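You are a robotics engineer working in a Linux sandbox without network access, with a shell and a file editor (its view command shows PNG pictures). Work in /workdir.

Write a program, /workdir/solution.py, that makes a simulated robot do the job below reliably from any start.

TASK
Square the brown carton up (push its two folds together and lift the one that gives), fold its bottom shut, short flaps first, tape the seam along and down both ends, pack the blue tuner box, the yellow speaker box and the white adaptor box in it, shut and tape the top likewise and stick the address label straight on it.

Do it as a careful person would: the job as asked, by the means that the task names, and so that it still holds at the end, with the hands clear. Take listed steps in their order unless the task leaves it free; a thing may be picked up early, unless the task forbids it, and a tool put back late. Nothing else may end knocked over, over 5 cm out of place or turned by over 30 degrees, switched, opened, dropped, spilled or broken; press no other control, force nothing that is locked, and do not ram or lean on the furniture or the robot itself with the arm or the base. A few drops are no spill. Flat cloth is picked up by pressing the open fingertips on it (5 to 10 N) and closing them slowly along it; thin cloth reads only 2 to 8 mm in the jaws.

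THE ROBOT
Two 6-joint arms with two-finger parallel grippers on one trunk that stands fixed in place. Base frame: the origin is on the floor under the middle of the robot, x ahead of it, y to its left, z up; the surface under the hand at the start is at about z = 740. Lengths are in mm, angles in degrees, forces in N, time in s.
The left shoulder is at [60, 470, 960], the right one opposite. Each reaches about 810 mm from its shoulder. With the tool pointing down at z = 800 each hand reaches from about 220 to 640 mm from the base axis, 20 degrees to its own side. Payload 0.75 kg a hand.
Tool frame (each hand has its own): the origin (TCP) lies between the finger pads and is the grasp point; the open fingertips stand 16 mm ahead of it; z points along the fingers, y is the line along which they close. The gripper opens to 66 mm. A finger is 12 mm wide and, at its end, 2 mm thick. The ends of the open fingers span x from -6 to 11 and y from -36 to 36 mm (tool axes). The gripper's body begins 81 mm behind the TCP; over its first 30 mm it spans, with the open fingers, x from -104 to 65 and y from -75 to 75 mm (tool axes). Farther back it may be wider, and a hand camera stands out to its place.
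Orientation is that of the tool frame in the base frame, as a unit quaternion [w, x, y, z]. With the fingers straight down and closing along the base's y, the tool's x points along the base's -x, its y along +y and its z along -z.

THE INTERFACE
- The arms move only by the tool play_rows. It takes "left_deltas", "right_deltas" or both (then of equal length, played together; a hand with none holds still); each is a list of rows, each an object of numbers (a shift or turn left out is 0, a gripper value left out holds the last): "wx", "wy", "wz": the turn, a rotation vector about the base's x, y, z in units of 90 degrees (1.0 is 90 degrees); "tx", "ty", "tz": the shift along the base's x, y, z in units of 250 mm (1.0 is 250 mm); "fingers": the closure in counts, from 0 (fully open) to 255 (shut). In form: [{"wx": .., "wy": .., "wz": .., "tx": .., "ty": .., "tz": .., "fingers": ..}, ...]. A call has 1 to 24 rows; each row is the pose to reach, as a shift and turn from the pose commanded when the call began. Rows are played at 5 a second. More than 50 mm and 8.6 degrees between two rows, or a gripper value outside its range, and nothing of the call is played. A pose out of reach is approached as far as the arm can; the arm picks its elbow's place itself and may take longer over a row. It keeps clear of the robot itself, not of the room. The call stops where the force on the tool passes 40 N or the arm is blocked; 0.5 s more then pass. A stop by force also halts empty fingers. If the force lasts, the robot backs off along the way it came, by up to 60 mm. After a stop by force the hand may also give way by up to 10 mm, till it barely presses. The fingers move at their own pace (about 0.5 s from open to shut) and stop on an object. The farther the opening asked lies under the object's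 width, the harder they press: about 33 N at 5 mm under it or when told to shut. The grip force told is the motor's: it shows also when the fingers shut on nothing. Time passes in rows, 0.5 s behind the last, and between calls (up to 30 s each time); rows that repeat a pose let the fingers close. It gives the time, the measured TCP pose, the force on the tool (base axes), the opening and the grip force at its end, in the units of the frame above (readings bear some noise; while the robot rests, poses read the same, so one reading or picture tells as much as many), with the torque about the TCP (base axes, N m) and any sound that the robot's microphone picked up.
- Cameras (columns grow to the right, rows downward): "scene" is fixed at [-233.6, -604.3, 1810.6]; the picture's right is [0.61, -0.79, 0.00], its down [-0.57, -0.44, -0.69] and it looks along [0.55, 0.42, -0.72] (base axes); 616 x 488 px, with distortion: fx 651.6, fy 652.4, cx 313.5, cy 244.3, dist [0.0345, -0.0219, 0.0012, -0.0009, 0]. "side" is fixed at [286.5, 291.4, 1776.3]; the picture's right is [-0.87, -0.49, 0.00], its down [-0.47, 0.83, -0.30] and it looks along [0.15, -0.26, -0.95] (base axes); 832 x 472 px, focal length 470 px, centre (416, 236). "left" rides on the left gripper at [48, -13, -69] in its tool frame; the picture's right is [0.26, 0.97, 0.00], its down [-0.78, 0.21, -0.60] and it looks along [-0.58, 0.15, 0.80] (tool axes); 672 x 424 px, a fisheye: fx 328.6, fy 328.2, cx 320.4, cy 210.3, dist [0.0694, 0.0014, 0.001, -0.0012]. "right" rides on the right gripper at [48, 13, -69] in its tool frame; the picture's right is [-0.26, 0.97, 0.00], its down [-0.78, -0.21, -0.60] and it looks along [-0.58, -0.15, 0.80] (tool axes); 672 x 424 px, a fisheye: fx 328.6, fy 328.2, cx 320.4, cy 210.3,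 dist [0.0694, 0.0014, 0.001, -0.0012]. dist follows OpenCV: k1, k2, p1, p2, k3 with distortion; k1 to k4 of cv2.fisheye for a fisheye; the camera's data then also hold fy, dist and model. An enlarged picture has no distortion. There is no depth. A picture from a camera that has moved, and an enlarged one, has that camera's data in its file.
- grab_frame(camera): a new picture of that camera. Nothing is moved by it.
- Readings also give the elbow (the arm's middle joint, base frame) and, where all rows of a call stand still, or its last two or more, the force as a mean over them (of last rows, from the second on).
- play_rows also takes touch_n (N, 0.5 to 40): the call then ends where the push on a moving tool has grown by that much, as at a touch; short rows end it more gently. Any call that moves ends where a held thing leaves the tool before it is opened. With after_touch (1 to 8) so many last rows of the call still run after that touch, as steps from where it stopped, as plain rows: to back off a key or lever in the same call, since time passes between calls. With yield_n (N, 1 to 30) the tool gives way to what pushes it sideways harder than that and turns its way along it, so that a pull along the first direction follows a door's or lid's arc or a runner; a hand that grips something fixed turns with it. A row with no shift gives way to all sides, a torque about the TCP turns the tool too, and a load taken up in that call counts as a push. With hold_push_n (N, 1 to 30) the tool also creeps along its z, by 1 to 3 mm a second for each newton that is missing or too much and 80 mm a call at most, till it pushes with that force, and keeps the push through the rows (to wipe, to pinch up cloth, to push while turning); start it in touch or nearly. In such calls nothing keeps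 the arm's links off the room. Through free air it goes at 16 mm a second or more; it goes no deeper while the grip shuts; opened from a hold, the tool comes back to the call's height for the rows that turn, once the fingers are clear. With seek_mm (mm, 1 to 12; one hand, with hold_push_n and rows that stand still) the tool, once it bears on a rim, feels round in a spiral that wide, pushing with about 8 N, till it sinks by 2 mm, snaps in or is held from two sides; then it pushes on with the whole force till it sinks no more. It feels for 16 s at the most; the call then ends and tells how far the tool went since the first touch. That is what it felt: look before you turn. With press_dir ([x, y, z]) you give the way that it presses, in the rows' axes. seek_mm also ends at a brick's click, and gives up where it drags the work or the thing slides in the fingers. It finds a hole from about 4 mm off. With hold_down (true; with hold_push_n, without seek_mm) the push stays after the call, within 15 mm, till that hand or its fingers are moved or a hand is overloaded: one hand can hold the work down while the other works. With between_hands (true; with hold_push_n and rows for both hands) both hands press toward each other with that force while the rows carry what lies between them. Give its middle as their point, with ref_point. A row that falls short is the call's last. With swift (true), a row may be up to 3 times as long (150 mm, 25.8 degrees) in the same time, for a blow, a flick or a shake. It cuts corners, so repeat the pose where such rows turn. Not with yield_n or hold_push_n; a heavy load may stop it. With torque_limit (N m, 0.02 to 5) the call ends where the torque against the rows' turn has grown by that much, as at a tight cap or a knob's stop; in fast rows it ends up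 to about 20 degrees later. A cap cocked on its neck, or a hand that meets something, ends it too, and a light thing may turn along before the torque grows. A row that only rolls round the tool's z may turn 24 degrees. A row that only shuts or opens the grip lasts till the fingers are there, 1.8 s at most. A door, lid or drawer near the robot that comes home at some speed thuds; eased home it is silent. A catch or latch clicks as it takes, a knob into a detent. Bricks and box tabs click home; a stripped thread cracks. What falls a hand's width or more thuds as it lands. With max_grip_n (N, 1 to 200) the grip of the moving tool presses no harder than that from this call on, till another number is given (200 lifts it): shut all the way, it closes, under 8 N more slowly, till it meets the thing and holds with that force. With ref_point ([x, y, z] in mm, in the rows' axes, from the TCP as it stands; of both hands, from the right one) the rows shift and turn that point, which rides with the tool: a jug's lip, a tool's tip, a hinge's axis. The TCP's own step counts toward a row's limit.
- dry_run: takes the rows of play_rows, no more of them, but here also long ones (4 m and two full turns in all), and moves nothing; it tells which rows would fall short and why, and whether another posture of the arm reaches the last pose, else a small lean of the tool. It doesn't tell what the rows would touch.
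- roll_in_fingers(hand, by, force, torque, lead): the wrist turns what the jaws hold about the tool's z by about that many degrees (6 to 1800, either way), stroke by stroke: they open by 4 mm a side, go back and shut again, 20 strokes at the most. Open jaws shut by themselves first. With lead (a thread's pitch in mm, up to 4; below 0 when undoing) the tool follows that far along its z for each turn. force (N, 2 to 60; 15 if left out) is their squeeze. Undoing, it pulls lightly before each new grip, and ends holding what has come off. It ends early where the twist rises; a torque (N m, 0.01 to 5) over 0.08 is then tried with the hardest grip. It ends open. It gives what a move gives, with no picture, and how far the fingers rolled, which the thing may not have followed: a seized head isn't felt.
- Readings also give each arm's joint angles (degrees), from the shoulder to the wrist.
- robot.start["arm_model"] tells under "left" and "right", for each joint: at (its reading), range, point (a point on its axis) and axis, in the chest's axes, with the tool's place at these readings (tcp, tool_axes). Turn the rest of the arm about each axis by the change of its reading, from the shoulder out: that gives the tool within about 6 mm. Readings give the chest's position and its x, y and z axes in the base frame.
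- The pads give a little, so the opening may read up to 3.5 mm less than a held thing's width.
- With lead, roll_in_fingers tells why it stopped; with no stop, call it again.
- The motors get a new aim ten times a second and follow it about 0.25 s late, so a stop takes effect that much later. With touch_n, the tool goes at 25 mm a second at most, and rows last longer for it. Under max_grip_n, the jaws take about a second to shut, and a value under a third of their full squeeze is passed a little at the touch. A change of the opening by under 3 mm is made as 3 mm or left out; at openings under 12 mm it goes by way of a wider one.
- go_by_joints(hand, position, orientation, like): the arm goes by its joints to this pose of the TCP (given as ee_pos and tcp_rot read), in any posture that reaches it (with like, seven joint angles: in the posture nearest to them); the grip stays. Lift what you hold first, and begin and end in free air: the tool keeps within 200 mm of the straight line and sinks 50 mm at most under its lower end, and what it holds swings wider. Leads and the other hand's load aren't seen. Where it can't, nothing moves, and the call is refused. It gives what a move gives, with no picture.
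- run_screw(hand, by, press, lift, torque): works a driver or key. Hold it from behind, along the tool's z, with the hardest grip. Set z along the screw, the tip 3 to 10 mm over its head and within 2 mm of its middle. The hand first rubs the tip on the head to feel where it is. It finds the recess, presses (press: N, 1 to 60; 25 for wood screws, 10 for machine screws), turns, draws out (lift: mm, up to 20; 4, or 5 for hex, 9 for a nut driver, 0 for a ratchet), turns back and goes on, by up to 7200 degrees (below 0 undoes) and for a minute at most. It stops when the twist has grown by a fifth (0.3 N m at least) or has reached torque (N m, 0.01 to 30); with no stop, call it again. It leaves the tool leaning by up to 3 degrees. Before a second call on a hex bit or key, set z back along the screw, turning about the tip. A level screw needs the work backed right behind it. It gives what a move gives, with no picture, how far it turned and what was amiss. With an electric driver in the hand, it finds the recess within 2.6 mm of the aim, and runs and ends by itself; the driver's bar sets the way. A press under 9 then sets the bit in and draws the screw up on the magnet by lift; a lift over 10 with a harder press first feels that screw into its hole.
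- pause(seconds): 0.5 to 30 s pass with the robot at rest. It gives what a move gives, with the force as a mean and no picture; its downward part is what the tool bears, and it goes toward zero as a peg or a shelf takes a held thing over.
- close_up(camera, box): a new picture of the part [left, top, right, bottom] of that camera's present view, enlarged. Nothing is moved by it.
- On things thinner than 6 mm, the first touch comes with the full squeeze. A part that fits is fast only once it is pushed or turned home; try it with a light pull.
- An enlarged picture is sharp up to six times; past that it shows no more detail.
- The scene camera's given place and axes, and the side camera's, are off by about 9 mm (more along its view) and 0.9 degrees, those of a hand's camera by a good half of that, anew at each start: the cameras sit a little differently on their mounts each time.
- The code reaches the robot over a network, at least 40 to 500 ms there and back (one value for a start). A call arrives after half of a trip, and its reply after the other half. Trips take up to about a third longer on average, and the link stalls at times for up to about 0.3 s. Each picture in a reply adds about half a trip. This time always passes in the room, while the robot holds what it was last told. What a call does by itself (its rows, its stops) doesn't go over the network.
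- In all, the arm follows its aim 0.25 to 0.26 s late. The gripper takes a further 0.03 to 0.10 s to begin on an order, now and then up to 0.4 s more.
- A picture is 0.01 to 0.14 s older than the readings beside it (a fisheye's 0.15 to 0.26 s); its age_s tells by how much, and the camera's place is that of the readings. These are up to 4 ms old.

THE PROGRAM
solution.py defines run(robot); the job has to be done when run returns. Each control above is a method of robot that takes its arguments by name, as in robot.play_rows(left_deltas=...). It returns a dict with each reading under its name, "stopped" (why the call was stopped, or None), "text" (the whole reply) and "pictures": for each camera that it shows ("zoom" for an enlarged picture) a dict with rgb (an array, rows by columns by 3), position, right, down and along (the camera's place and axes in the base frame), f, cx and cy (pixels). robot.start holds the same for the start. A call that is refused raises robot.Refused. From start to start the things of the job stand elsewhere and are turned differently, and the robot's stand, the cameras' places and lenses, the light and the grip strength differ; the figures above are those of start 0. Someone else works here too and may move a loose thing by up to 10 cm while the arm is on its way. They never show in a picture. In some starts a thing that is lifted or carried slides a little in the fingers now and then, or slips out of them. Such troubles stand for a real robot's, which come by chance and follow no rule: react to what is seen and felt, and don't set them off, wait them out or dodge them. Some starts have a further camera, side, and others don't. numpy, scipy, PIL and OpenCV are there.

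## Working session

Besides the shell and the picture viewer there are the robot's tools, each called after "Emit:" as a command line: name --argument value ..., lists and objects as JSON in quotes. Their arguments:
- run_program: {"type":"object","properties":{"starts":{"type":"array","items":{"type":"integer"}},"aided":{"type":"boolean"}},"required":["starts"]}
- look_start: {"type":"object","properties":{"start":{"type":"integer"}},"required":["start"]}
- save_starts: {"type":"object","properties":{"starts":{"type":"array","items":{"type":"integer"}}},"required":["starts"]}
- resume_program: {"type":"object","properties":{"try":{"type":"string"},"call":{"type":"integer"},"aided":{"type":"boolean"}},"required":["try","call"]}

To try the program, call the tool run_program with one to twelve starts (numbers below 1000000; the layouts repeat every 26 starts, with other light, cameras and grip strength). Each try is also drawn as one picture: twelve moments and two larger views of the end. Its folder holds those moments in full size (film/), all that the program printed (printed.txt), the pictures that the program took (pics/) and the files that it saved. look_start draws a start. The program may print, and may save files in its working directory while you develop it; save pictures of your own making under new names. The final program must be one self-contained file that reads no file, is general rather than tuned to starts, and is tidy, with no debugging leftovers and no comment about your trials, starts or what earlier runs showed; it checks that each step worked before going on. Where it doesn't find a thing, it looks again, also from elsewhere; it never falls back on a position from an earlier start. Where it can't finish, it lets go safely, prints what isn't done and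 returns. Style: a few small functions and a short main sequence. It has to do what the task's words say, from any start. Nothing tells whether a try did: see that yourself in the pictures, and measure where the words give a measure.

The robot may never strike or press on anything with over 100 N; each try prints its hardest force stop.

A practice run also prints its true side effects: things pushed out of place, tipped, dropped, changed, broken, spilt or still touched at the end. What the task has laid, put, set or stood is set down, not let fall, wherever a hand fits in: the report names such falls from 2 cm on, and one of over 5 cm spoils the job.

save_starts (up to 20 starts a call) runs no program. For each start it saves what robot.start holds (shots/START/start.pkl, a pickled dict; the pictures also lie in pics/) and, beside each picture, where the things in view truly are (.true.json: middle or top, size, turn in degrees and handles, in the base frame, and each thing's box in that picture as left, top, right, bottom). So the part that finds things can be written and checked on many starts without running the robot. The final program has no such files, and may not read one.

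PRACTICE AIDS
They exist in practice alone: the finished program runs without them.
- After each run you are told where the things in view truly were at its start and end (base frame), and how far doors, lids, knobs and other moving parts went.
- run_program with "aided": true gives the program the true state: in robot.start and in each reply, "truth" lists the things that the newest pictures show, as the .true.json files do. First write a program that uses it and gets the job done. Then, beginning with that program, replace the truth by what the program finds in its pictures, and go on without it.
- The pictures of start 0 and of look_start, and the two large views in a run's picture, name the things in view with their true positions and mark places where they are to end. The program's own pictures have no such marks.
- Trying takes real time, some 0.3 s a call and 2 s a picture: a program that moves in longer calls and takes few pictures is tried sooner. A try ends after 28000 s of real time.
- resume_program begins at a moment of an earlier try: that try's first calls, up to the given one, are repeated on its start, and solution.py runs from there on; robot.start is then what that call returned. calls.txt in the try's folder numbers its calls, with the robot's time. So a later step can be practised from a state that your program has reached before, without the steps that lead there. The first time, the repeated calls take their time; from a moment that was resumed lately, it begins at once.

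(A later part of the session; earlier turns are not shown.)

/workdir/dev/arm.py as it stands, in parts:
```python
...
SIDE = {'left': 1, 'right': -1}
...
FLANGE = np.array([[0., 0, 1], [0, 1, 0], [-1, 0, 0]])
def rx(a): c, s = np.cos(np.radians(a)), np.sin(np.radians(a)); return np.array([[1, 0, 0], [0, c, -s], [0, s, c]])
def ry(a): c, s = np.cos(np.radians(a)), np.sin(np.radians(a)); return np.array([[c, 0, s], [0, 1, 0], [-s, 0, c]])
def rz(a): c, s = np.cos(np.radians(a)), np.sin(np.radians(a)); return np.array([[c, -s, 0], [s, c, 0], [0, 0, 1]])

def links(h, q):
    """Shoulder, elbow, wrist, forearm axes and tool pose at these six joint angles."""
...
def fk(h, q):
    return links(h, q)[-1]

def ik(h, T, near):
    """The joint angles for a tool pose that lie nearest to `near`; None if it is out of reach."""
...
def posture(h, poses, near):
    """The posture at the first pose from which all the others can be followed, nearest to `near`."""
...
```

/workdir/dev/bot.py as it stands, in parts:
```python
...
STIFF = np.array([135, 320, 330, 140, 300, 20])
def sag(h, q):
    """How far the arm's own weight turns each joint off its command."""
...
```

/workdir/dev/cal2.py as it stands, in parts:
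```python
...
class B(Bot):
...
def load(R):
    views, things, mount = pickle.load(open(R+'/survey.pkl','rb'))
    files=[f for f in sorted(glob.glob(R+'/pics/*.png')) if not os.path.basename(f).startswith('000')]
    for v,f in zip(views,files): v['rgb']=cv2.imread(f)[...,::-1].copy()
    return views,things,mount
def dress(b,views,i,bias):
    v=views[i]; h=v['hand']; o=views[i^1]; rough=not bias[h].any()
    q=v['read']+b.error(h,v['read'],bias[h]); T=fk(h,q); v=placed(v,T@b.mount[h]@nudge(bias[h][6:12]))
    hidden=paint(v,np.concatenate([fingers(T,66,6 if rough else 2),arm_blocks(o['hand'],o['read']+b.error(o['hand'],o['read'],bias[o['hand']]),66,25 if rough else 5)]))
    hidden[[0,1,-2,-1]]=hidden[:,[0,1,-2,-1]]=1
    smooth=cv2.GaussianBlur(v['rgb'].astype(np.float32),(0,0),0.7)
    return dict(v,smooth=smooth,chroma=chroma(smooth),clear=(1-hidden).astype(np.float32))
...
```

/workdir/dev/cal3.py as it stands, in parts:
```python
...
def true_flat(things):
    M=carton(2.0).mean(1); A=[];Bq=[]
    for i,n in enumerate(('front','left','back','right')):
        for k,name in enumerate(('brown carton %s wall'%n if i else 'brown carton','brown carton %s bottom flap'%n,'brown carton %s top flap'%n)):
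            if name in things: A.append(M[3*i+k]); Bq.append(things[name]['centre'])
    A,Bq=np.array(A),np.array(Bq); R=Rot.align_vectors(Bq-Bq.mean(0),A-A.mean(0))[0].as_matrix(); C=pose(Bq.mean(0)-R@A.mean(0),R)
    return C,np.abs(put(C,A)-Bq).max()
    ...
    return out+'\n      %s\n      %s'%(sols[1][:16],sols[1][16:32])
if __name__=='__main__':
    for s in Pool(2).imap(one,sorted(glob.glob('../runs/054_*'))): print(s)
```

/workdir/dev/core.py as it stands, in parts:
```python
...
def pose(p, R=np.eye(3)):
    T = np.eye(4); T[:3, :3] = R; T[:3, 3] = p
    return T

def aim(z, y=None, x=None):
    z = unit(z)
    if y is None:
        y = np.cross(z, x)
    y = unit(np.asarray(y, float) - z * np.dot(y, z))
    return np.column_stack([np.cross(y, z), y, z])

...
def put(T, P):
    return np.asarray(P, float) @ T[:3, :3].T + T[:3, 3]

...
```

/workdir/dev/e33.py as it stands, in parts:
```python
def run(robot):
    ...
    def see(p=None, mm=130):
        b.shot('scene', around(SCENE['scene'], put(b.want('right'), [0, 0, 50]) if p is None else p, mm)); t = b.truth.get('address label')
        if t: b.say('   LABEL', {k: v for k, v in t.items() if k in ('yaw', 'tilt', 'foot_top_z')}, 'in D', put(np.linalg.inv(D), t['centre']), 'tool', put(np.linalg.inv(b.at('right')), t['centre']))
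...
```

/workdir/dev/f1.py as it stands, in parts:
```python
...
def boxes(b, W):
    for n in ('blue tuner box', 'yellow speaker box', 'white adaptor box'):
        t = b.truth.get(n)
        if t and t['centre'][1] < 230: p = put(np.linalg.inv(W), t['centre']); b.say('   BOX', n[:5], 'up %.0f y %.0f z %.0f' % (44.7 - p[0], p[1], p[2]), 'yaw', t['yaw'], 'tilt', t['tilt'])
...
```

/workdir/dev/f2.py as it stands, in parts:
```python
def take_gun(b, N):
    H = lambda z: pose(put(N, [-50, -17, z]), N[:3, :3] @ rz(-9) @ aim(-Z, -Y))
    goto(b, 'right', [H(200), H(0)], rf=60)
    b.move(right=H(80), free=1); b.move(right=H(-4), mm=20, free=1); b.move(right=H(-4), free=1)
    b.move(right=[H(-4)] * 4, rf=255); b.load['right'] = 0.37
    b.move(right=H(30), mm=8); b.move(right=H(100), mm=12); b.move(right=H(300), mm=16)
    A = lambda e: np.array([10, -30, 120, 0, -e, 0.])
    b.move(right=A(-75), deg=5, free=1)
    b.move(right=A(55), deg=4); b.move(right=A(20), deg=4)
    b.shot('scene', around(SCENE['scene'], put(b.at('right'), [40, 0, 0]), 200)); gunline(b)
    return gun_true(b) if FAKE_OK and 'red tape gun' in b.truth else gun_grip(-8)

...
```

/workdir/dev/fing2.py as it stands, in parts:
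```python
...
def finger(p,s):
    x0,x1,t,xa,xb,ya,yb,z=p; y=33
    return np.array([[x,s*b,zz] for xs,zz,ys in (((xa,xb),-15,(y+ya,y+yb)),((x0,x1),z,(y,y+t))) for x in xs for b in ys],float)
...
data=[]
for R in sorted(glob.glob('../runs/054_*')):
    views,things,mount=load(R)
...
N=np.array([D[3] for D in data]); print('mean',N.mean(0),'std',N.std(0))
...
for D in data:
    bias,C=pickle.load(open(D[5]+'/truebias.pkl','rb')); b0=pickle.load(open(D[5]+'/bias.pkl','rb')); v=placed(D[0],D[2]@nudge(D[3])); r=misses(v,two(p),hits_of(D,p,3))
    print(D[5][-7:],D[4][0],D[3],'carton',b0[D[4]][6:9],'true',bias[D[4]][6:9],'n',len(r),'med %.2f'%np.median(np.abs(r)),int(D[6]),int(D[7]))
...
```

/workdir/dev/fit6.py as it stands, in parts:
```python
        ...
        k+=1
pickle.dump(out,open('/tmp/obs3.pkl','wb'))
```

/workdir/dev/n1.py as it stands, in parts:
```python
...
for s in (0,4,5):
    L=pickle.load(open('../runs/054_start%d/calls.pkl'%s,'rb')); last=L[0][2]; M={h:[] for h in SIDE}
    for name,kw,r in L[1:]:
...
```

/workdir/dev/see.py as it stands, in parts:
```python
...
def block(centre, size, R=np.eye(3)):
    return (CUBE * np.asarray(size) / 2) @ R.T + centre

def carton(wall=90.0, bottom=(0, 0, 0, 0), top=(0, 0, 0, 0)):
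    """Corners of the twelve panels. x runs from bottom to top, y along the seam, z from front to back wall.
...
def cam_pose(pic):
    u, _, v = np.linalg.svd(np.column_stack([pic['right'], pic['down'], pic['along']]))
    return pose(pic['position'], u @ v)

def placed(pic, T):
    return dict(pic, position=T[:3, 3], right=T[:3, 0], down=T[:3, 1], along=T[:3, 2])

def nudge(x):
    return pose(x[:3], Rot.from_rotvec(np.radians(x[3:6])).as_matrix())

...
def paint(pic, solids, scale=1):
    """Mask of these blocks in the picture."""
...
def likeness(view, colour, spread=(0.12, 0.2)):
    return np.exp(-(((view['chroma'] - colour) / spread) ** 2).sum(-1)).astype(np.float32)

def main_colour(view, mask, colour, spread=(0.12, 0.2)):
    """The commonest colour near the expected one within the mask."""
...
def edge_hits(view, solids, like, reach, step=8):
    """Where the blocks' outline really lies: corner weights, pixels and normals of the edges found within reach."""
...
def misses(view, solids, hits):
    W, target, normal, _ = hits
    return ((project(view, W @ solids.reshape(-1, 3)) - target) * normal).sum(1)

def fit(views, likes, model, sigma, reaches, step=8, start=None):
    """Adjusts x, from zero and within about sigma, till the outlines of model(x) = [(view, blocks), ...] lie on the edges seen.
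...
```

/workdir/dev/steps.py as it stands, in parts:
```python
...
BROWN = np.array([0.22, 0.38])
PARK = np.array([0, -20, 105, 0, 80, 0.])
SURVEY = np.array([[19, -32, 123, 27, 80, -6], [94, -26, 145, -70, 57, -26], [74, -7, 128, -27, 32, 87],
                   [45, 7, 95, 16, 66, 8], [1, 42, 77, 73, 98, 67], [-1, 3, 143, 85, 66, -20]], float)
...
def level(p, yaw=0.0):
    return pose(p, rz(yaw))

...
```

View /tmp/m.png

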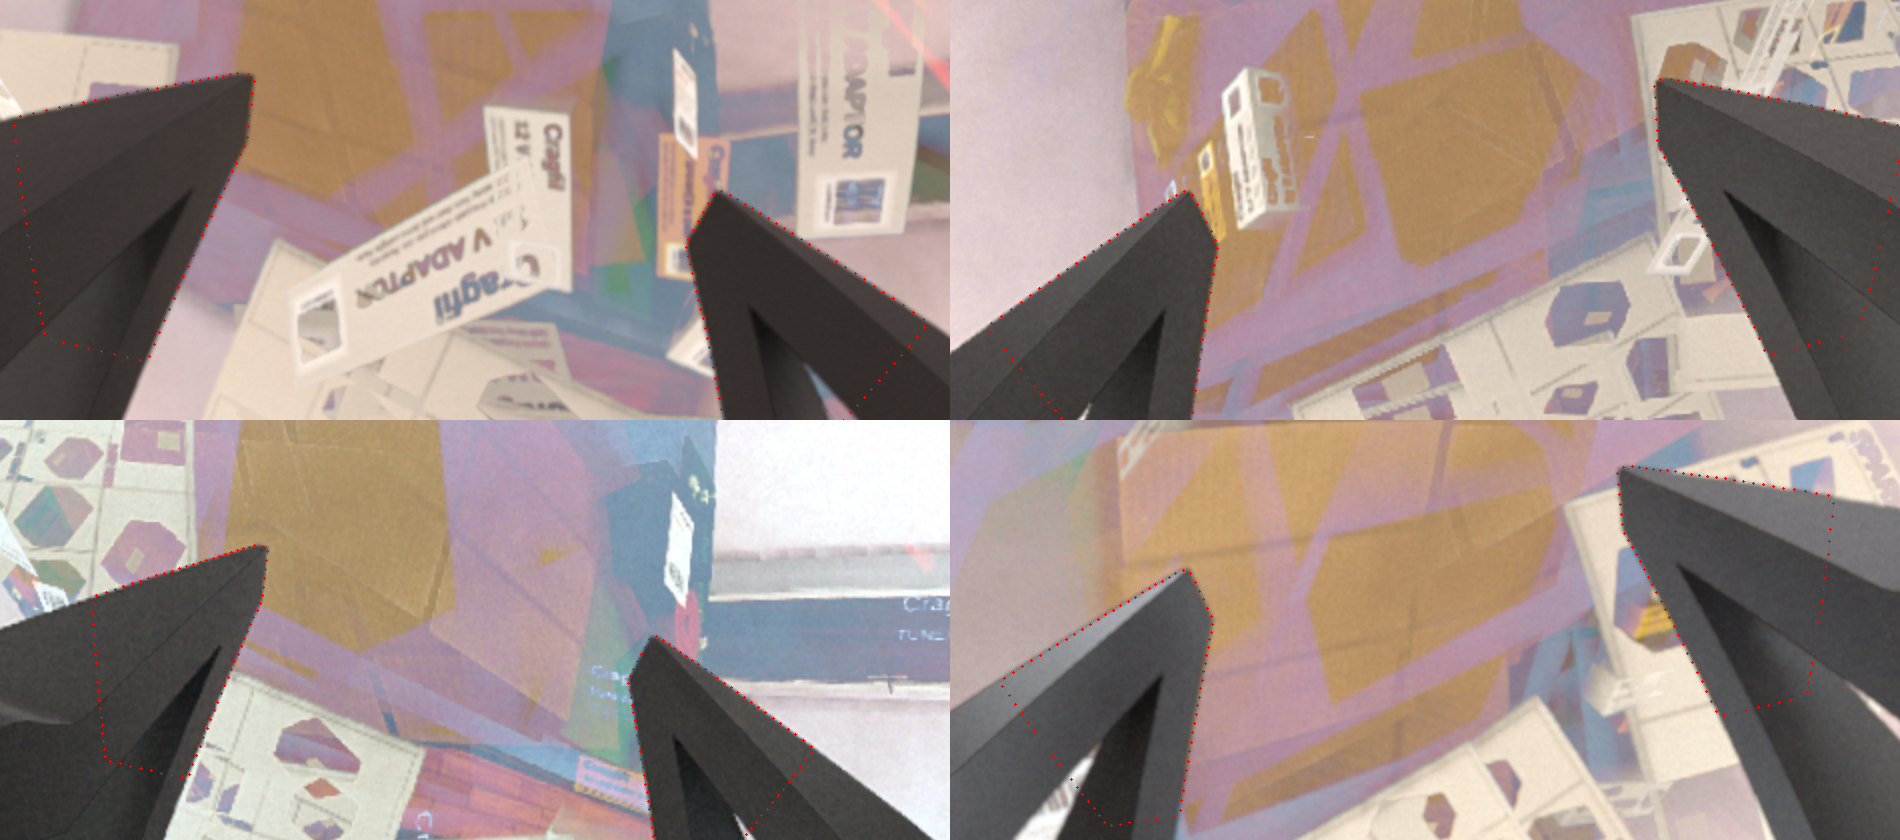

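```bash
cd /workdir/dev; sed -i 's/x0,x1,t,xa,xb,ya,yb,z=p; y=33/x0,x1,t,xa,xb,ya,yb,z=p; y=34/' fing2.py; cat >> fing2.py <<'EOF'
A=np.array([pickle.load(open(D[5]+'/bias.pkl','rb'))[D[4]][6:9] for D in data]); print('diff',(N[:,:3]-A).mean(0),(N[:,:3]-A).std(0))
pickle.dump((p,[(D[5],D[4],D[3]) for D in data]),open('/tmp/fing.pkl','wb'))
EOF
python3 fing2.py | grep -v '^_start\|^start'
cat > cal4.py <<'EOF'
from cal3 import *
p,NUD=pickle.load(open('/tmp/fing.pkl','rb'))
def finger(p,s):
    x0,x1,t,xa,xb,ya,yb,z=p; y=34
    return np.array([[x,s*b,zz] for xs,zz,ys in (((xa,xb),-15,(y+ya,y+yb)),((x0,x1),z,(y,y+t))) for x in xs for b in ys],float)
TIPS=np.array([finger(p,1),finger(p,-1)])
def prep(R):
    views,things,mount=load(R); b=B(); b.mount=mount; bias,C=pickle.load(open(R+'/truebias.pkl','rb')); flat=carton(2.0)
    for v in views: v['read']=ik(v['hand'],cam_pose(v)@np.linalg.inv(mount[v['hand']]),v['read'])
    vs=[dress(b,views,i,bias) for i in range(12)]; likes=[likeness(v,main_colour(v,paint(v,put(C,flat)),BROWN)) for v in vs]; H=[]
    for v,l in zip(vs,likes):
        T=cam_pose(v); x,_=fit([v],[l],lambda x:[(placed(v,T@nudge(x)),put(C,flat))],np.array([5,5,5,1,1,1.]),(7,4))
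        H.append(edge_hits(placed(v,T@nudge(x)),put(C,flat),l,3))
    F={}
    for k,h in enumerate(SIDE):
        im=np.max([v['rgb'] for v in views[k:12:2]],0); sm=cv2.GaussianBlur(im.astype(np.float32),(0,0),.7); lum=sm.mean(2); hi=np.median(lum[:100]); lo=np.percentile(lum[150:],15)
        like=np.clip((hi*.5+lo*.5-lum)/(hi-lo)*3+.5,0,1).astype(np.float32); n=[x for r,hh,x in NUD if r==R and hh==h][0]
        v=dict(placed(views[k],mount[h]@nudge(n)),smooth=sm,clear=np.ones_like(lum)); F[h]=edge_hits(v,TIPS,like,3,3)
    return R,[{k:x for k,x in v.items() if k not in('rgb','smooth','chroma','clear')} for v in vs],H,F,mount,C,bias
if __name__=='__main__':
    pickle.dump(Pool(2).map(prep,sorted(glob.glob('../runs/054_*'))),open('/tmp/hits.pkl','wb'))
EOF
OMP_NUM_THREADS=1 OPENBLAS_NUM_THREADS=1 python3 cal4.py
cat > cal5.py <<'EOF'
from cal4 import *
DATA=pickle.load(open('/tmp/hits.pkl','rb'))
prev=np.vstack([[45,15,75,0,90,45],SURVEY[:-1]]); DIR=np.sign(SURVEY-prev)
def solve(D,mode,free):
    R,vs,H,F,mount,C,bias=D; flat=carton(2.0); ne={'':0,'flex':4,'back':6,'grav':2,'base':5,'len':3,'gain':6}[mode]
    sg=np.r_[1.5,1.5,1.5,3,3,3,4,4,7,.4,.4,.4,np.full(ne,{'':1,'flex':.7,'back':.3,'grav':.5,'base':1,'len':1,'gain':1}[mode])]; n=len(sg)
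    def hand(h,q,x,i):
        e=x[:6].copy(); y=x[12:]; Bs=np.eye(4); s=sag(h,q)
        if mode=='flex': e[1:5]+=y*s[1:5]
        if mode=='back': e+=y*DIR[i]
        if mode=='grav': e[3:5]+=y*np.tanh(s[3:5]*30)
        if mode=='gain': e+=y*(q-SURVEY.mean(0))/100
        if mode=='base': S=pose([60,470*SIDE[h],960]); Bs=S@nudge(np.r_[3*y[:3],.4*y[3:5],0])@np.linalg.inv(S)
        T=Bs@fk(h,q+e)
        if mode=='len':
            a,el,w,_,_=links(h,q+e); T=pose(.01*(y[0]*(el-a)+y[1]*(w-el)+y[2]*(T[:3,3]-w)))@T
        return T
    def res(x):
        X={'left':x[:n],'right':x[n:2*n]}; sol=put(C@nudge(x[2*n:]),flat)
        r=[misses(placed(v,hand(v['hand'],v['read'],X[v['hand']],i//2)@mount[v['hand']]@nudge(X[v['hand']][6:12])),sol,h) for i,(v,h) in enumerate(zip(vs,H))]
        return np.concatenate(r),np.concatenate([misses(placed(vs[k],mount[h]@nudge(X[h][6:12])),TIPS,F[h]) for k,h in enumerate(SIDE)])
    S=np.r_[sg,sg,[30,30,.01,.01,.01,5] if free else [.01]*6]
    def cost(x):
        r=np.concatenate(res(x))/.7; return np.r_[np.sign(r)*np.sqrt(np.log1p(r*r))*.5,x/S]
    x=np.r_[bias['left'][:12],np.zeros(ne),bias['right'][:12],np.zeros(ne),np.zeros(6)]
    x=least_squares(lambda x:np.r_[np.concatenate(res(x)),x/S],x,x_scale=S,loss='soft_l1',max_nfev=8).x
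    s=least_squares(cost,x,x_scale=S,max_nfev=10); x=s.x; a,f=res(x)
    tcp=[put(np.linalg.inv(C@nudge(x[2*n:])),hand(h,posture(h,[pose([430,SIDE[h]*100,800],aim(-Z,Y))],PARK),x[k*n:k*n+n],3)[:3,3]) for k,h in enumerate(SIDE)]
    return np.median(np.abs(a)),np.median(np.abs(f)),s.cost,x[2*n:][[0,1,5]],np.ravel(tcp),x[12:n],x[n+12:2*n]
def job(a): return [solve(DATA[a[0]],a[1],f) for f in (1,0)]
if __name__=='__main__':
    np.set_printoptions(precision=2)
    for mode in sys.argv[1:]:
        mode=mode.strip('-'); O=Pool(2).map(job,[(i,mode) for i in range(12)]); g=lambda f,k:np.array([o[f][k] for o in O])
        print('%-5s free med %.2f fing %.2f cost %.0f | true med %.2f cost %.0f'%(mode,g(0,0).mean(),g(0,1).mean(),g(0,2).mean(),g(1,0).mean(),g(1,2).mean()),'dC',g(0,3).mean(0),g(0,3).std(0),'rel rms',np.sqrt(((g(0,4)-g(1,4))**2).mean(0)))
        E=np.vstack([g(1,5),g(1,6)]); print('      extra',E.mean(0),E.std(0))
EOF
OMP_NUM_THREADS=1 OPENBLAS_NUM_THREADS=1 python3 cal5.py - flex back grav base len gain
```

```text
10 [ -4.3   5.7   2.2 -15.4  11.9   3.1  17.3  16.7]
6 [ -4.3   6.1   2.  -15.2  12.6   2.9  15.3  16.9]
3 [ -4.3   6.1   1.9 -15.2  12.6   2.9  15.2  16.9]
3 [ -4.3   6.1   1.9 -15.2  12.7   2.9  15.2  16.9]
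mean [-0.7  1.3 -0.8 -0.   0.   0. ] std [3.1 2.6 6.6 0.2 0.1 0.4]
diff [-0.   2.   0.5] [1.7 1.  2.2]
      free med 0.41 fing 0.20 cost 149 | true med 0.46 cost 179 dC [ 3.96 -0.63 -0.06] [2.6  4.81 0.45] rel rms [1.83 3.03 2.1  2.29 3.24 2.13]
      extra [] []
flex  free med 0.34 fing 0.18 cost 132 | true med 0.39 cost 162 dC [ 4.64 -1.1  -0.07] [2.38 5.17 0.46] rel rms [1.71 3.03 1.54 1.85 2.94 1.44]
      extra [ 0.09  0.34  0.01 -0.27] [0.22 0.59 0.32 0.76]
back  free med 0.32 fing 0.19 cost 123 | true med 0.36 cost 152 dC [ 4.77 -1.1  -0.04] [2.49 5.15 0.47] rel rms [1.98 3.12 2.48 2.5  2.86 2.43]
      extra [-0.01  0.08  0.04  0.06 -0.   -0.08] [0.09 0.12 0.1  0.1  0.07 0.1 ]
grav  free med 0.35 fing 0.21 cost 135 | true med 0.40 cost 165 dC [ 4.67 -0.83 -0.07] [2.46 5.2  0.46] rel rms [2.01 3.4  2.35 2.4  3.41 1.56]
      extra [-0.02 -0.02] [0.12 0.13]
base  free med 0.34 fing 0.20 cost 130 | true med 0.35 cost 134 dC [ 3.87 -0.85 -0.09] [2.56 4.61 0.39] rel rms [0.26 0.29 0.33 0.26 0.24 0.22]
      extra [-1.18  0.16 -0.82 -0.23 -1.21] [1.24 0.93 0.52 0.54 0.74]
len   free med 0.38 fing 0.17 cost 139 | true med 0.43 cost 165 dC [ 5.38 -0.21 -0.09] [2.97 4.66 0.5 ] rel rms [1.44 1.26 1.57 1.31 1.56 1.93]
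      extra [-0.32 -0.05 -0.24] [0.68 0.67 1.26]
gain  free med 0.34 fing 0.16 cost 126 | true med 0.38 cost 145 dC [ 3.81 -1.15 -0.04] [2.24 4.84 0.45] rel rms [1.29 1.25 0.79 1.5  1.47 1.44]
      extra [ 0.58  0.73  0.47 -0.06  0.22 -0.05] [0.52 0.63 0.45 0.26 0.45 0.3 ]
```

```bash
cd /workdir/dev; sed -i 's/vs=\[dress(b,views,i,bias) for i in range(12)\]; likes=\[likeness(v,main_colour(v,paint(v,put(C,flat)),BROWN)) for v in vs\]; H=\[\]/vs=[dress(b,views,i,bias) for i in [*range(12),16,17]]; likes=[likeness(v,main_colour(v,paint(v,put(C,flat)),BROWN)) for v in vs]; H=[]/; s/np.array(\[5,5,5,1,1,1.\]),(7,4))/np.array([5,5,5,1,1,1.]),(12,7,4))/' cal4.py; OMP_NUM_THREADS=1 OPENBLAS_NUM_THREADS=1 python3 cal4.py
cat > cal6.py <<'EOF'
from cal4 import *
DATA=pickle.load(open('/tmp/hits.pkl','rb'))
PR={'flex':[.5]*4,'back':[.1]*6,'grav':[.15]*2,'base':[2,2,2,.3,.3],'len':[.5]*3,'gain':[.5]*6}
def solve(a):
    D,modes,out=DATA[a[0]],a[1],a[2]
    R,vs,H,F,mount,C,bias=D; flat=carton(2.0)
    Q=np.array([v['read'] for v in vs[::2]]); DIR=np.sign(Q-np.vstack([[45,15,75,0,90,45],Q[:-1]])); DIR[6]=np.sign(Q[6]-[20,-20,120,0,50,0])
    sg=np.r_[1.5,1.5,1.5,3,3,3,4,4,7,.4,.4,.4,sum([PR[m] for m in modes],[])]; n=len(sg)
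    def hand(h,q,x,i):
        e=x[:6].copy(); Bs=np.eye(4); s=sag(h,q); k=12; ln=None
        for mode in modes:
            y=x[k:k+len(PR[mode])]; k+=len(y)
            if mode=='flex': e[1:5]+=y*s[1:5]
            if mode=='back': e+=y*DIR[i]
            if mode=='grav': e[3:5]+=y*np.tanh(s[3:5]*30)
            if mode=='gain': e+=y*(q-SURVEY.mean(0))/100
            if mode=='base': S=pose([60,470*SIDE[h],960]); Bs=S@nudge(np.r_[y,0])@np.linalg.inv(S)
            if mode=='len': ln=y
        a,el,w,_,T=links(h,q+e)
        if ln is not None: T=pose(.01*(ln[0]*(el-a)+ln[1]*(w-el)+ln[2]*(T[:3,3]-w)))@T
        return Bs@T
    def view(x,i):
        v=vs[i]; X=x[:n] if v['hand']=='left' else x[n:2*n]; return placed(v,hand(v['hand'],v['read'],X,i//2)@mount[v['hand']]@nudge(X[6:12]))
    def res(x):
        sol=put(C@nudge(x[2*n:]),flat)
        return np.concatenate([misses(view(x,i),sol,H[i]) for i in range(14) if i//2!=out]+[misses(placed(vs[k],mount[h]@nudge(x[k*n+6:k*n+12])),TIPS,F[h]) for k,h in enumerate(SIDE)])
    S=np.r_[sg,sg,[30,30,.01,.01,.01,5]]
    x=np.r_[bias['left'][:12],np.zeros(n-12),bias['right'][:12],np.zeros(n-12),np.zeros(6)]
    x=least_squares(lambda x:np.r_[res(x)*.5,x/S],x,x_scale=S,loss='soft_l1',f_scale=.4,max_nfev=8).x
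    errs=[]
    for i in (2*out,2*out+1):
        Cx=C@nudge(x[2*n:]); v=view(x,i); y=least_squares(lambda y:np.r_[misses(v,put(Cx@pose([0,-85,-77])@nudge(np.r_[y[:3],0,0,y[3]])@pose([0,85,77]),flat),H[i]),y/10],np.zeros(4),loss='soft_l1').x
        errs.append(np.r_[y,np.median(np.abs(misses(v,put(Cx,flat),H[i])))])
    return errs
if __name__=='__main__':
    np.set_printoptions(precision=2)
    for m in sys.argv[1:]:
        modes=[k for k in m.split('+') if k!='-']; O=np.array(Pool(2).map(solve,[(i,modes,o) for i in range(0,12,1) for o in (1,3,4,6)])).reshape(12,4,2,5)
        print('%-16s rms xyz yaw px'%m,np.sqrt((O**2).mean((0,1,2))),'by posture',np.sqrt((O[...,:3]**2).sum(-1).mean((0,2))),'mean6',O[:,3].mean((0,1)),flush=True)
EOF
OMP_NUM_THREADS=1 OPENBLAS_NUM_THREADS=1 python3 cal6.py - flex back base gain len flex+base flex+gain
```

```text
-                rms xyz yaw px [2.58 2.58 2.87 0.29 1.68] by posture [4.33 2.09 4.74 6.38] mean6 [-1.55 -0.93 -1.32 -0.02  1.68]
flex             rms xyz yaw px [2.57 2.58 2.81 0.29 1.69] by posture [4.37 2.05 4.66 6.3 ] mean6 [-1.58 -0.93 -1.3  -0.02  1.68]
back             rms xyz yaw px [2.46 2.56 2.8  0.29 1.61] by posture [4.16 2.03 4.54 6.3 ] mean6 [-1.51 -0.77 -1.11 -0.    1.63]
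base             rms xyz yaw px [2.55 2.56 2.75 0.29 1.65] by posture [4.03 2.   4.72 6.31] mean6 [-1.6  -0.86 -1.21 -0.02  1.67]
gain             rms xyz yaw px [2.57 2.63 2.73 0.31 1.67] by posture [4.28 2.01 4.7  6.27] mean6 [-1.54 -0.83 -1.24 -0.02  1.66]
len              rms xyz yaw px [2.56 2.58 2.86 0.29 1.68] by posture [4.26 2.06 4.77 6.37] mean6 [-1.49 -0.94 -1.3  -0.02  1.67]
flex+base        rms xyz yaw px [2.54 2.57 2.81 0.29 1.67] by posture [4.36 1.98 4.59 6.31] mean6 [-1.57 -0.92 -1.34 -0.02  1.68]
flex+gain        rms xyz yaw px [2.51 2.65 2.68 0.29 1.64] by posture [4.35 1.92 4.51 6.26] mean6 [-1.48 -0.87 -1.31 -0.03  1.66]
```

```bash
cd /workdir/dev
ls ../runs/054_start13/pics/*.png | tail -6; python3 mont.py 054_start13 $(ls ../runs/054_start13/pics | grep png | tail -6 | sed 's/.png//') -c 2 -s 1
```

```text
../runs/054_start13/pics/034_left.png
../runs/054_start13/pics/035_right.png
../runs/054_start13/pics/037_left.png
../runs/054_start13/pics/038_right.png
../runs/054_start13/pics/041_left.png
../runs/054_start13/pics/042_right.png
/workdir/runs/054_start13 6 (1344, 1272)
```

View /tmp/m.png

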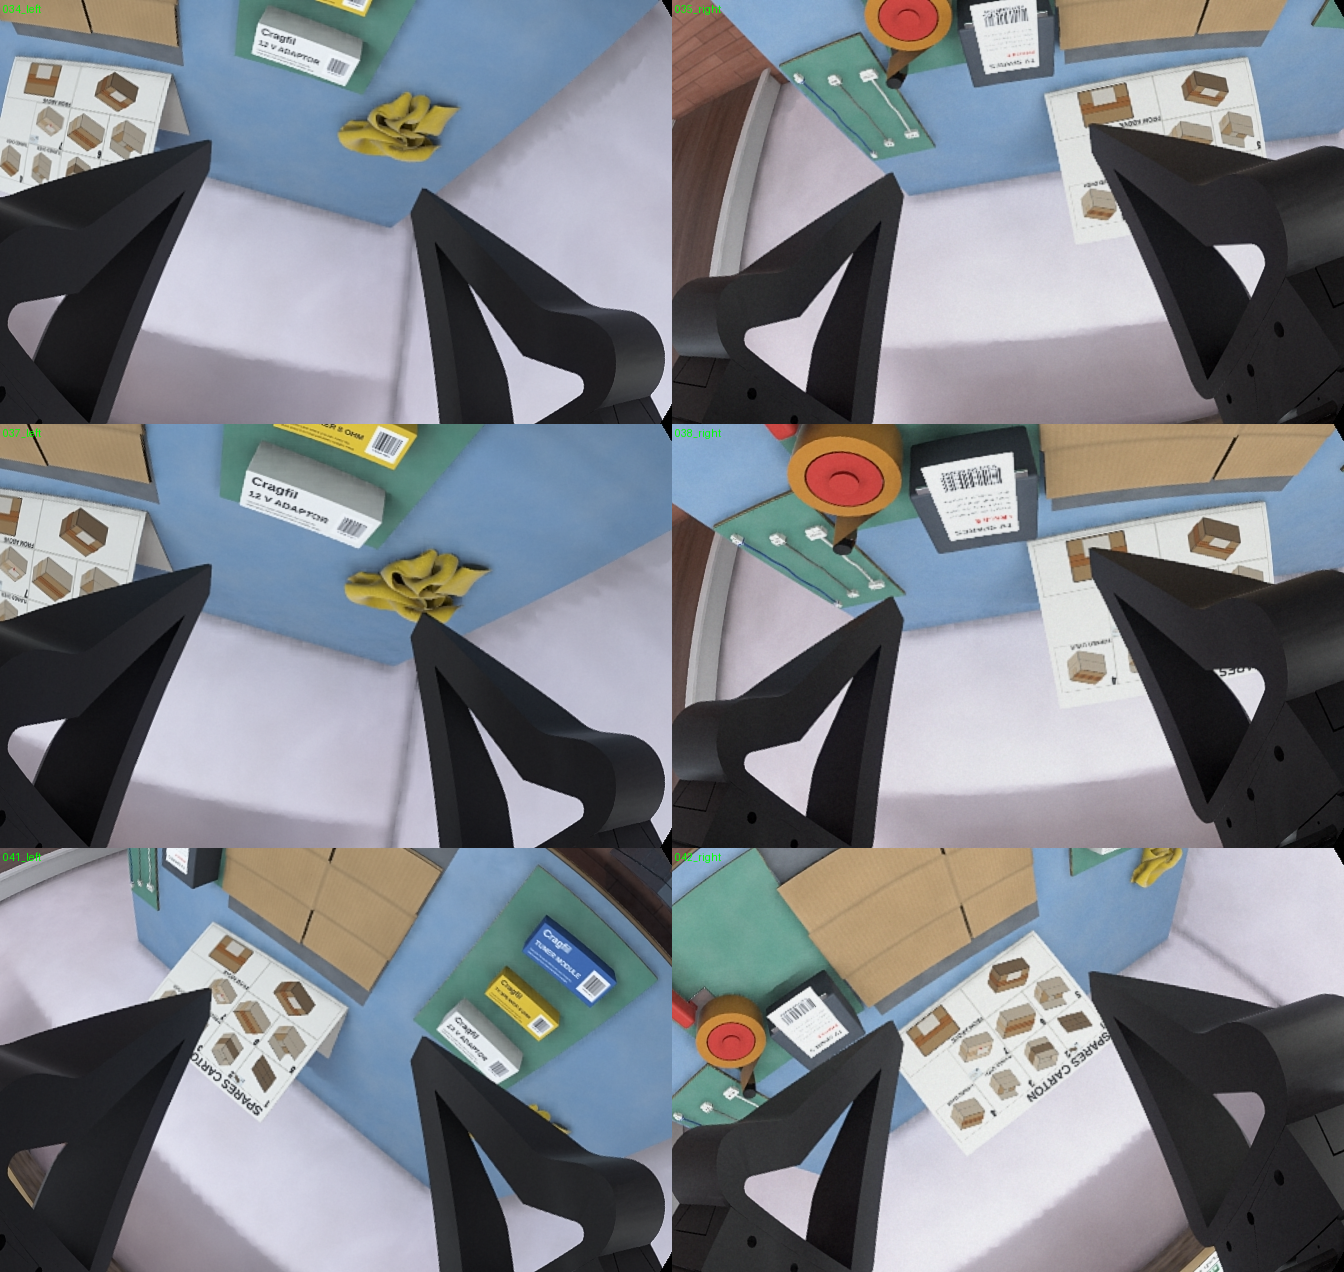

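```bash
cd /workdir/dev
cat > col1.py <<'EOF'
from cal3 import *
np.set_printoptions(precision=2)
def one(R):
    views,things,mount=load(R); b=B(); b.mount=mount; bias,C=pickle.load(open(R+'/truebias.pkl','rb')); out=[]
    def blk(n,size=None,off=(0,0,0)):
        t=things[n]; return put(level(t['centre'],t['yaw']),block(off,size or t['size']))
    S={'carton':put(C,carton(2.0)),'blue':[blk('blue tuner box')],'yellow':[blk('yellow speaker box')],'white':[blk('white adaptor box')],'label':[blk('address label')],
       'feeder':[blk('label feeder',[110,110,50],[0,0,-8])],'handle':[blk('red tape gun',[100,20,24],[-95,-17,0])],'hub':[blk('red tape gun',[44,44,1],[33,8,26])],'roll':[blk('red tape gun',[76,76,30],[33,8,0])],'board':[blk('order board')]}
    for i in range(18):
        v=dress(b,views,i,bias); M={n:paint(v,s) for n,s in S.items()}; d={}
        M['board']&=1-cv2.dilate(M['blue']|M['yellow']|M['white']|M['carton'],np.ones((9,9))); M['feeder']&=1-M['label']; M['roll']&=1-cv2.dilate(M['hub'],np.ones((9,9)))
        for n,m in M.items():
            m=(cv2.erode(m,np.ones((3,3)))>0)&(v['clear']>0)
            if m.sum()>120: d[n]=np.c_[v['chroma'][m],np.log(v['smooth'][m].mean(1)+8)]
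        out.append((v['hand'],{n:(np.median(c,0),np.percentile(c,85,0)-np.percentile(c,15,0)) for n,c in d.items()}))
    return out
if __name__=='__main__':
    O=Pool(2).map(one,sorted(glob.glob('../runs/054_*'))); rel={}; spread={}
    for o in O:
        s=''
        for h in SIDE:
            c=np.array([d['carton'][0] for hh,d in o if hh==h and 'carton' in d]); ref=np.median(c,0); s+=' %s+-%s'%(ref,c.std(0))
            for hh,d in o:
                if hh==h:
                    for n in d: rel.setdefault(n,[]).append(np.r_[d[n][0],d[n][0]-ref]); spread.setdefault(n,[]).append(d[n][1])
        print(s)
    for n,a in rel.items(): a=np.array(a); print('%-7s n%3d abs'%(n,len(a)),np.median(a,0)[:3],a.std(0)[:3],'rel',np.median(a,0)[3:],a.std(0)[3:],'within',np.median(spread[n],0))
EOF
OMP_NUM_THREADS=1 python3 col1.py
```

```text
 [0.26 0.35 4.87]+-[0.01 0.01 0.09] [0.23 0.34 4.91]+-[0.01 0.   0.06]
 [0.18 0.3  4.91]+-[0.   0.   0.08] [0.2  0.29 4.98]+-[0.   0.   0.05]
 [0.14 0.25 5.  ]+-[0.01 0.   0.08] [0.16 0.26 5.03]+-[0.   0.01 0.12]
 [0.16 0.28 4.92]+-[0.01 0.01 0.11] [0.22 0.31 5.02]+-[0.   0.01 0.07]
 [0.18 0.33 4.82]+-[0.   0.   0.08] [0.2  0.35 4.87]+-[0.01 0.   0.04]
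 [0.23 0.34 4.87]+-[0.   0.   0.07] [0.21 0.33 4.89]+-[0.   0.   0.07]
 [0.2  0.29 4.87]+-[0.01 0.   0.06] [0.19 0.31 5.03]+-[0.   0.   0.06]
 [0.24 0.3  4.91]+-[0.01 0.   0.09] [0.22 0.31 4.86]+-[0.01 0.02 0.02]
 [0.19 0.33 4.92]+-[0.   0.   0.06] [0.2  0.34 4.97]+-[0.   0.   0.06]
 [0.16 0.32 4.97]+-[0.01 0.01 0.08] [0.22 0.34 4.93]+-[0.   0.   0.08]
 [0.13 0.25 4.92]+-[0.01 0.   0.11] [0.19 0.27 4.88]+-[0.01 0.01 0.08]
 [0.2  0.33 4.95]+-[0.01 0.01 0.06] [0.19 0.31 5.11]+-[0.   0.01 0.05]
carton  n214 abs [0.2  0.31 4.92] [0.03 0.03 0.1 ] rel [0. 0. 0.] [0.01 0.01 0.08] within [0.02 0.02 0.07]
blue    n106 abs [-0.32 -0.33  4.65] [0.1  0.12 0.24] rel [-0.51 -0.63 -0.28] [0.09 0.11 0.25] within [0.32 0.35 0.69]
yellow  n111 abs [0.16 0.89 4.9 ] [0.06 0.27 0.22] rel [-0.03  0.62 -0.01] [0.05 0.28 0.24] within [0.14 0.74 0.54]
white   n133 abs [0.   0.04 5.17] [0.03 0.03 0.21] rel [-0.19 -0.27  0.23] [0.01 0.01 0.22] within [0.02 0.03 0.5 ]
handle  n 74 abs [0.95 0.11 4.49] [0.17 0.03 0.27] rel [ 0.74 -0.19 -0.47] [0.17 0.03 0.25] within [0.14 0.05 0.27]
board   n199 abs [-0.32  0.13  4.69] [0.04 0.03 0.13] rel [-0.52 -0.19 -0.22] [0.03 0.01 0.12] within [0.12 0.03 0.19]
label   n108 abs [0.01 0.01 5.48] [0.02 0.02 0.23] rel [-0.19 -0.3   0.53] [0.02 0.02 0.23] within [0.02 0.02 0.23]
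feeder  n146 abs [-0.04 -0.04  4.01] [0.03 0.03 0.23] rel [-0.24 -0.36 -0.94] [0.02 0.02 0.21] within [0.05 0.05 0.31]
roll    n 88 abs [0.4  0.75 4.61] [0.15 0.22 0.27] rel [ 0.19  0.42 -0.33] [0.14 0.21 0.25] within [0.08 0.21 0.42]
hub     n 51 abs [1.02 0.1  4.73] [0.22 0.04 0.21] rel [ 0.82 -0.21 -0.24] [0.21 0.03 0.2 ] within [0.04 0.03 0.11]
```

```bash
cd /workdir/dev; cat > lay1.py <<'EOF'
import json,glob,pickle
from see import *
ALL={}
for s in range(26):
    T={}
    for f in glob.glob('../shots/%d/pics/*.true.json'%s):
        d=json.load(open(f)); d=d if isinstance(d,list) else d.get('things',d)
        for t in d: T.setdefault(t['name'],t)
    for R in glob.glob('../runs/054_start%d'%s): 
        for n,t in pickle.load(open(R+'/survey.pkl','rb'))[1].items(): T.setdefault(n,t)
    ALL[s]=T
pickle.dump(ALL,open('layouts.pkl','wb'))
need=['brown carton','blue tuner box','yellow speaker box','white adaptor box','address label','order board','packing board','red tape gun','label feeder']
print(sorted({n for T in ALL.values() for n in T if 'carton' not in n}))
for s,T in ALL.items():
    miss=[n for n in need if n not in T]
    if miss: print(s,'missing',miss); continue
    B=lambda n:put(level(T[n]['centre'],T[n]['yaw']),block([0,0,0],T[n]['size'])) if 0 else put(pose(T[n]['centre'],rz(T[n]['yaw'])),block([0,0,0],T[n]['size']))
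    l=T['address label']; L=pose(l['centre'],rz(l['yaw']+90)); I=np.linalg.inv(L)
    bx=np.vstack([B(n) for n in need[1:4]])
    print('%2d label'%s,l['centre'][:2],l['yaw']+90,'pb',put(I,T['packing board']['centre'])[:2].round(),T['packing board']['yaw']-l['yaw'],'gun',put(I,T['red tape gun']['centre'])[:2].round(),T['red tape gun']['yaw']-l['yaw']-90,'ob',T['order board']['centre'][:2],T['order board']['yaw'],'lane %.0f'%(B('order board')[:,1].min()-B('packing board')[:,1].max()),'box-pb %.0f'%(bx[:,1].min()-B('packing board')[:,1].max()),'C',T['brown carton']['centre'][:2],T['brown carton']['yaw']+90)
EOF
python3 lay1.py
```

```text
['address label', 'blue tuner box', 'grey lead plug', 'label feeder', 'order board', 'packing board', 'red tape gun', 'white adaptor box', 'white lead plug', 'yellow speaker box']
 0 label [522.0, -402.0] 1.0 pb [-70. -56.] 0.0 gun [ -81. -128.] 0.0 ob [440.0, 302.0] 1.0 lane 456 box-pb 509 C [432.0, -24.0] 2.0
1 missing ['packing board', 'red tape gun']
 2 label [589.0, -297.0] -16.0 pb [-69. -55.] 0.0 gun [ -81. -126.] 0.0 ob [480.0, 377.0] -95.0 lane 412 box-pb 468 C [410.0, 59.0] 6.0
3 missing ['packing board', 'red tape gun', 'label feeder']
 4 label [537.0, -365.0] 0.0 pb [-70. -55.] 0.0 gun [ -81. -126.] 0.0 ob [573.0, 304.0] 86.0 lane 472 box-pb 515 C [458.0, -9.0] -2.0
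 5 label [597.0, -410.0] 0.0 pb [-69. -55.] 0.0 gun [ -80. -127.] 0.0 ob [482.0, 318.0] 1.0 lane 481 box-pb 534 C [472.0, -41.0] -11.0
6 missing ['packing board', 'red tape gun']
7 missing ['packing board', 'red tape gun', 'label feeder']
8 missing ['order board', 'packing board', 'red tape gun', 'label feeder']
 9 label [597.0, -250.0] -7.0 pb [-71. -55.] 0.0 gun [ -82. -126.] 0.0 ob [541.0, 382.0] -91.0 lane 415 box-pb 458 C [487.0, 82.0] -14.0
10 label [538.0, -205.0] -6.0 pb [-70. -55.] 0.0 gun [ -82. -126.] 0.0 ob [472.0, 467.0] -97.0 lane 442 box-pb 497 C [480.0, 158.0] 0.0
11 missing ['packing board', 'red tape gun', 'label feeder']
12 missing ['packing board', 'red tape gun', 'label feeder']
13 label [536.0, -356.0] -3.0 pb [-70. -56.] 0.0 gun [ -81. -126.] 0.0 ob [454.0, 337.0] 90.0 lane 496 box-pb 534 C [501.0, 9.0] 0.0
14 label [537.0, -315.0] 0.0 pb [-70. -55.] 0.0 gun [ -81. -127.] 0.0 ob [478.0, 352.0] -89.0 lane 479 box-pb 519 C [467.0, 86.0] -14.0
15 missing ['packing board', 'red tape gun', 'label feeder']
16 missing ['packing board', 'red tape gun', 'label feeder']
17 label [537.0, -415.0] 0.0 pb [-70. -55.] 0.0 gun [ -81. -127.] 0.0 ob [434.0, 273.0] 0.0 lane 443 box-pb 492 C [467.0, -25.0] 0.0
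18 label [516.0, -260.0] -3.0 pb [-69. -55.] 0.0 gun [ -81. -126.] 0.0 ob [446.0, 390.0] -96.0 lane 435 box-pb 490 C [428.0, 117.0] 24.0
19 label [559.0, -209.0] -1.0 pb [-70. -56.] 0.0 gun [ -81. -127.] 0.0 ob [456.0, 453.0] -82.0 lane 451 box-pb 500 C [484.0, 168.0] -17.0
20 missing ['packing board', 'red tape gun', 'label feeder']
21 label [583.0, -357.0] -2.0 pb [-70. -55.] 0.0 gun [ -81. -127.] 0.0 ob [461.0, 346.0] 7.0 lane 438 box-pb 499 C [485.0, 22.0] 7.0
22 missing ['packing board', 'red tape gun', 'label feeder']
23 missing ['brown carton', 'order board', 'packing board', 'red tape gun']
24 missing ['packing board', 'red tape gun']
25 missing ['packing board', 'red tape gun']
```

```bash
cd /workdir/dev
cat > fit8.py <<'EOF'
import pickle
from bot import *
np.set_printoptions(precision=3)
D=pickle.load(open('/tmp/obs3.pkl','rb')); n=24; NP=4
def chain(h,q):
    m=-SIDE[h]; sh=np.array([60.,470*SIDE[h],960]); A=rz(m*q[0]); B=A@ry(q[1]); el=sh+B@[59.6,0,300]; C=B@ry(q[2]-90); w=el+300*C[:,0]
    Dm=C@rx(m*q[3]); E=Dm@ry(q[4]); R=E@rx(m*q[5])
    return np.array([sh,sh,el,w,w,w]),np.array([m*Z,A[:,1],A[:,1],m*C[:,0],Dm[:,1],m*E[:,0]]),pose(w+199.8*R[:,0],R@FLANGE)
def weight(h,q):
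    P,A,T=chain(h,q); t=lambda p,kg:(A*np.cross(p-P,-9.81e-3*kg*Z)).sum(1)
    return t(.25*P[1]+.75*P[2],.79)*[1,1,0,0,0,0]+t(.38*P[2]+.62*P[3],.73)*[1,1,1,0,0,0]+t(put(T,[0,0,-75]),.955)
W=[weight(d['h'],d['q']) for d in D]
for fixed in (0,1):
    rows=[];rhs=[];w=[]
    for d,g in zip(D,W):
        for j in range(6):
            s=np.sign(d['trav'][j]); r=np.zeros(6*n+6*NP); r[6*d['k']:6*d['k']+6]=-d['A'][j]
            r[6*n+NP*j:6*n+NP*j+NP]=[-g[j]*(1-fixed),s,s*abs(g[j]),d['speed'][j]]
            rows.append(r); rhs.append(d['lag'][j]+fixed*np.degrees(g[j]/STIFF[j])); w.append([1,1,1,.7,.7,.5][j]*(abs(d['trav'][j])>[.5,2.5,1,.5,.5,.5][j])*(abs(d['q'][4])>25 or j<3))
    A=np.array(rows); y=np.array(rhs); w=np.array(w)
    x=np.linalg.lstsq(np.vstack([A*w[:,None],np.eye(A.shape[1])*0.01]),np.r_[y*w,np.zeros(A.shape[1])],rcond=None)[0]
    res=np.where(w>0,y-A@x,np.nan).reshape(-1,6); print('rms',np.nanstd(res,0)); P=x[6*n:].reshape(6,NP); print(P.T); print('kp',57.3/(P[:,0]+1e-9))
    print('start z',x[:6*n].reshape(n,6)[:,2].round(0)+10)
    full=(y-A@x).reshape(-1,6); m=np.isfinite(res).all(1); e=np.array([d['J']@r for d,r in zip(D,full)]); print('cart',e[m].std(0))
EOF
python3 fit8.py
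```

```text
rms [0.165 0.183 0.237 0.214 0.209 0.29 ]
[[-0.     0.173  0.09   0.399  0.186 -0.   ]
 [ 0.153  0.443  0.555  0.112  0.21   0.146]
 [-0.     0.087 -0.024  0.034 -0.01   0.   ]
 [ 0.033  0.054  0.047  0.053  0.05   0.032]]
kp [5.732e+10 3.317e+02 6.380e+02 1.435e+02 3.079e+02 5.748e+10]
start z [ 8. 10.  4. 13.  6. 10.  7. 13.  7.  8.  4. 11.  4. 13.  7. 11.  7. 10.  7.  9.  8.  9.  5. 11.]
cart [0.847 0.812 0.998 0.142 0.158 0.145]
rms [0.174 0.2   0.245 0.225 0.228 0.314]
[[-0.     0.     0.    -0.     0.    -0.   ]
 [ 0.155  0.343  0.723  0.138  0.24   0.172]
 [ 0.     0.104 -0.067 -0.045 -0.053  0.   ]
 [ 0.018  0.063  0.058  0.045  0.051  0.019]]
kp [5.730e+10 5.729e+10 5.729e+10 5.730e+10 5.730e+10 5.730e+10]
start z [ 9. 11.  5. 14.  7. 11.  7. 14.  8.  9.  5. 12.  5. 14.  8. 12.  7. 11.  8. 10.  9. 10.  6. 12.]
cart [0.967 1.03  1.182 0.236 0.185 0.146]
```

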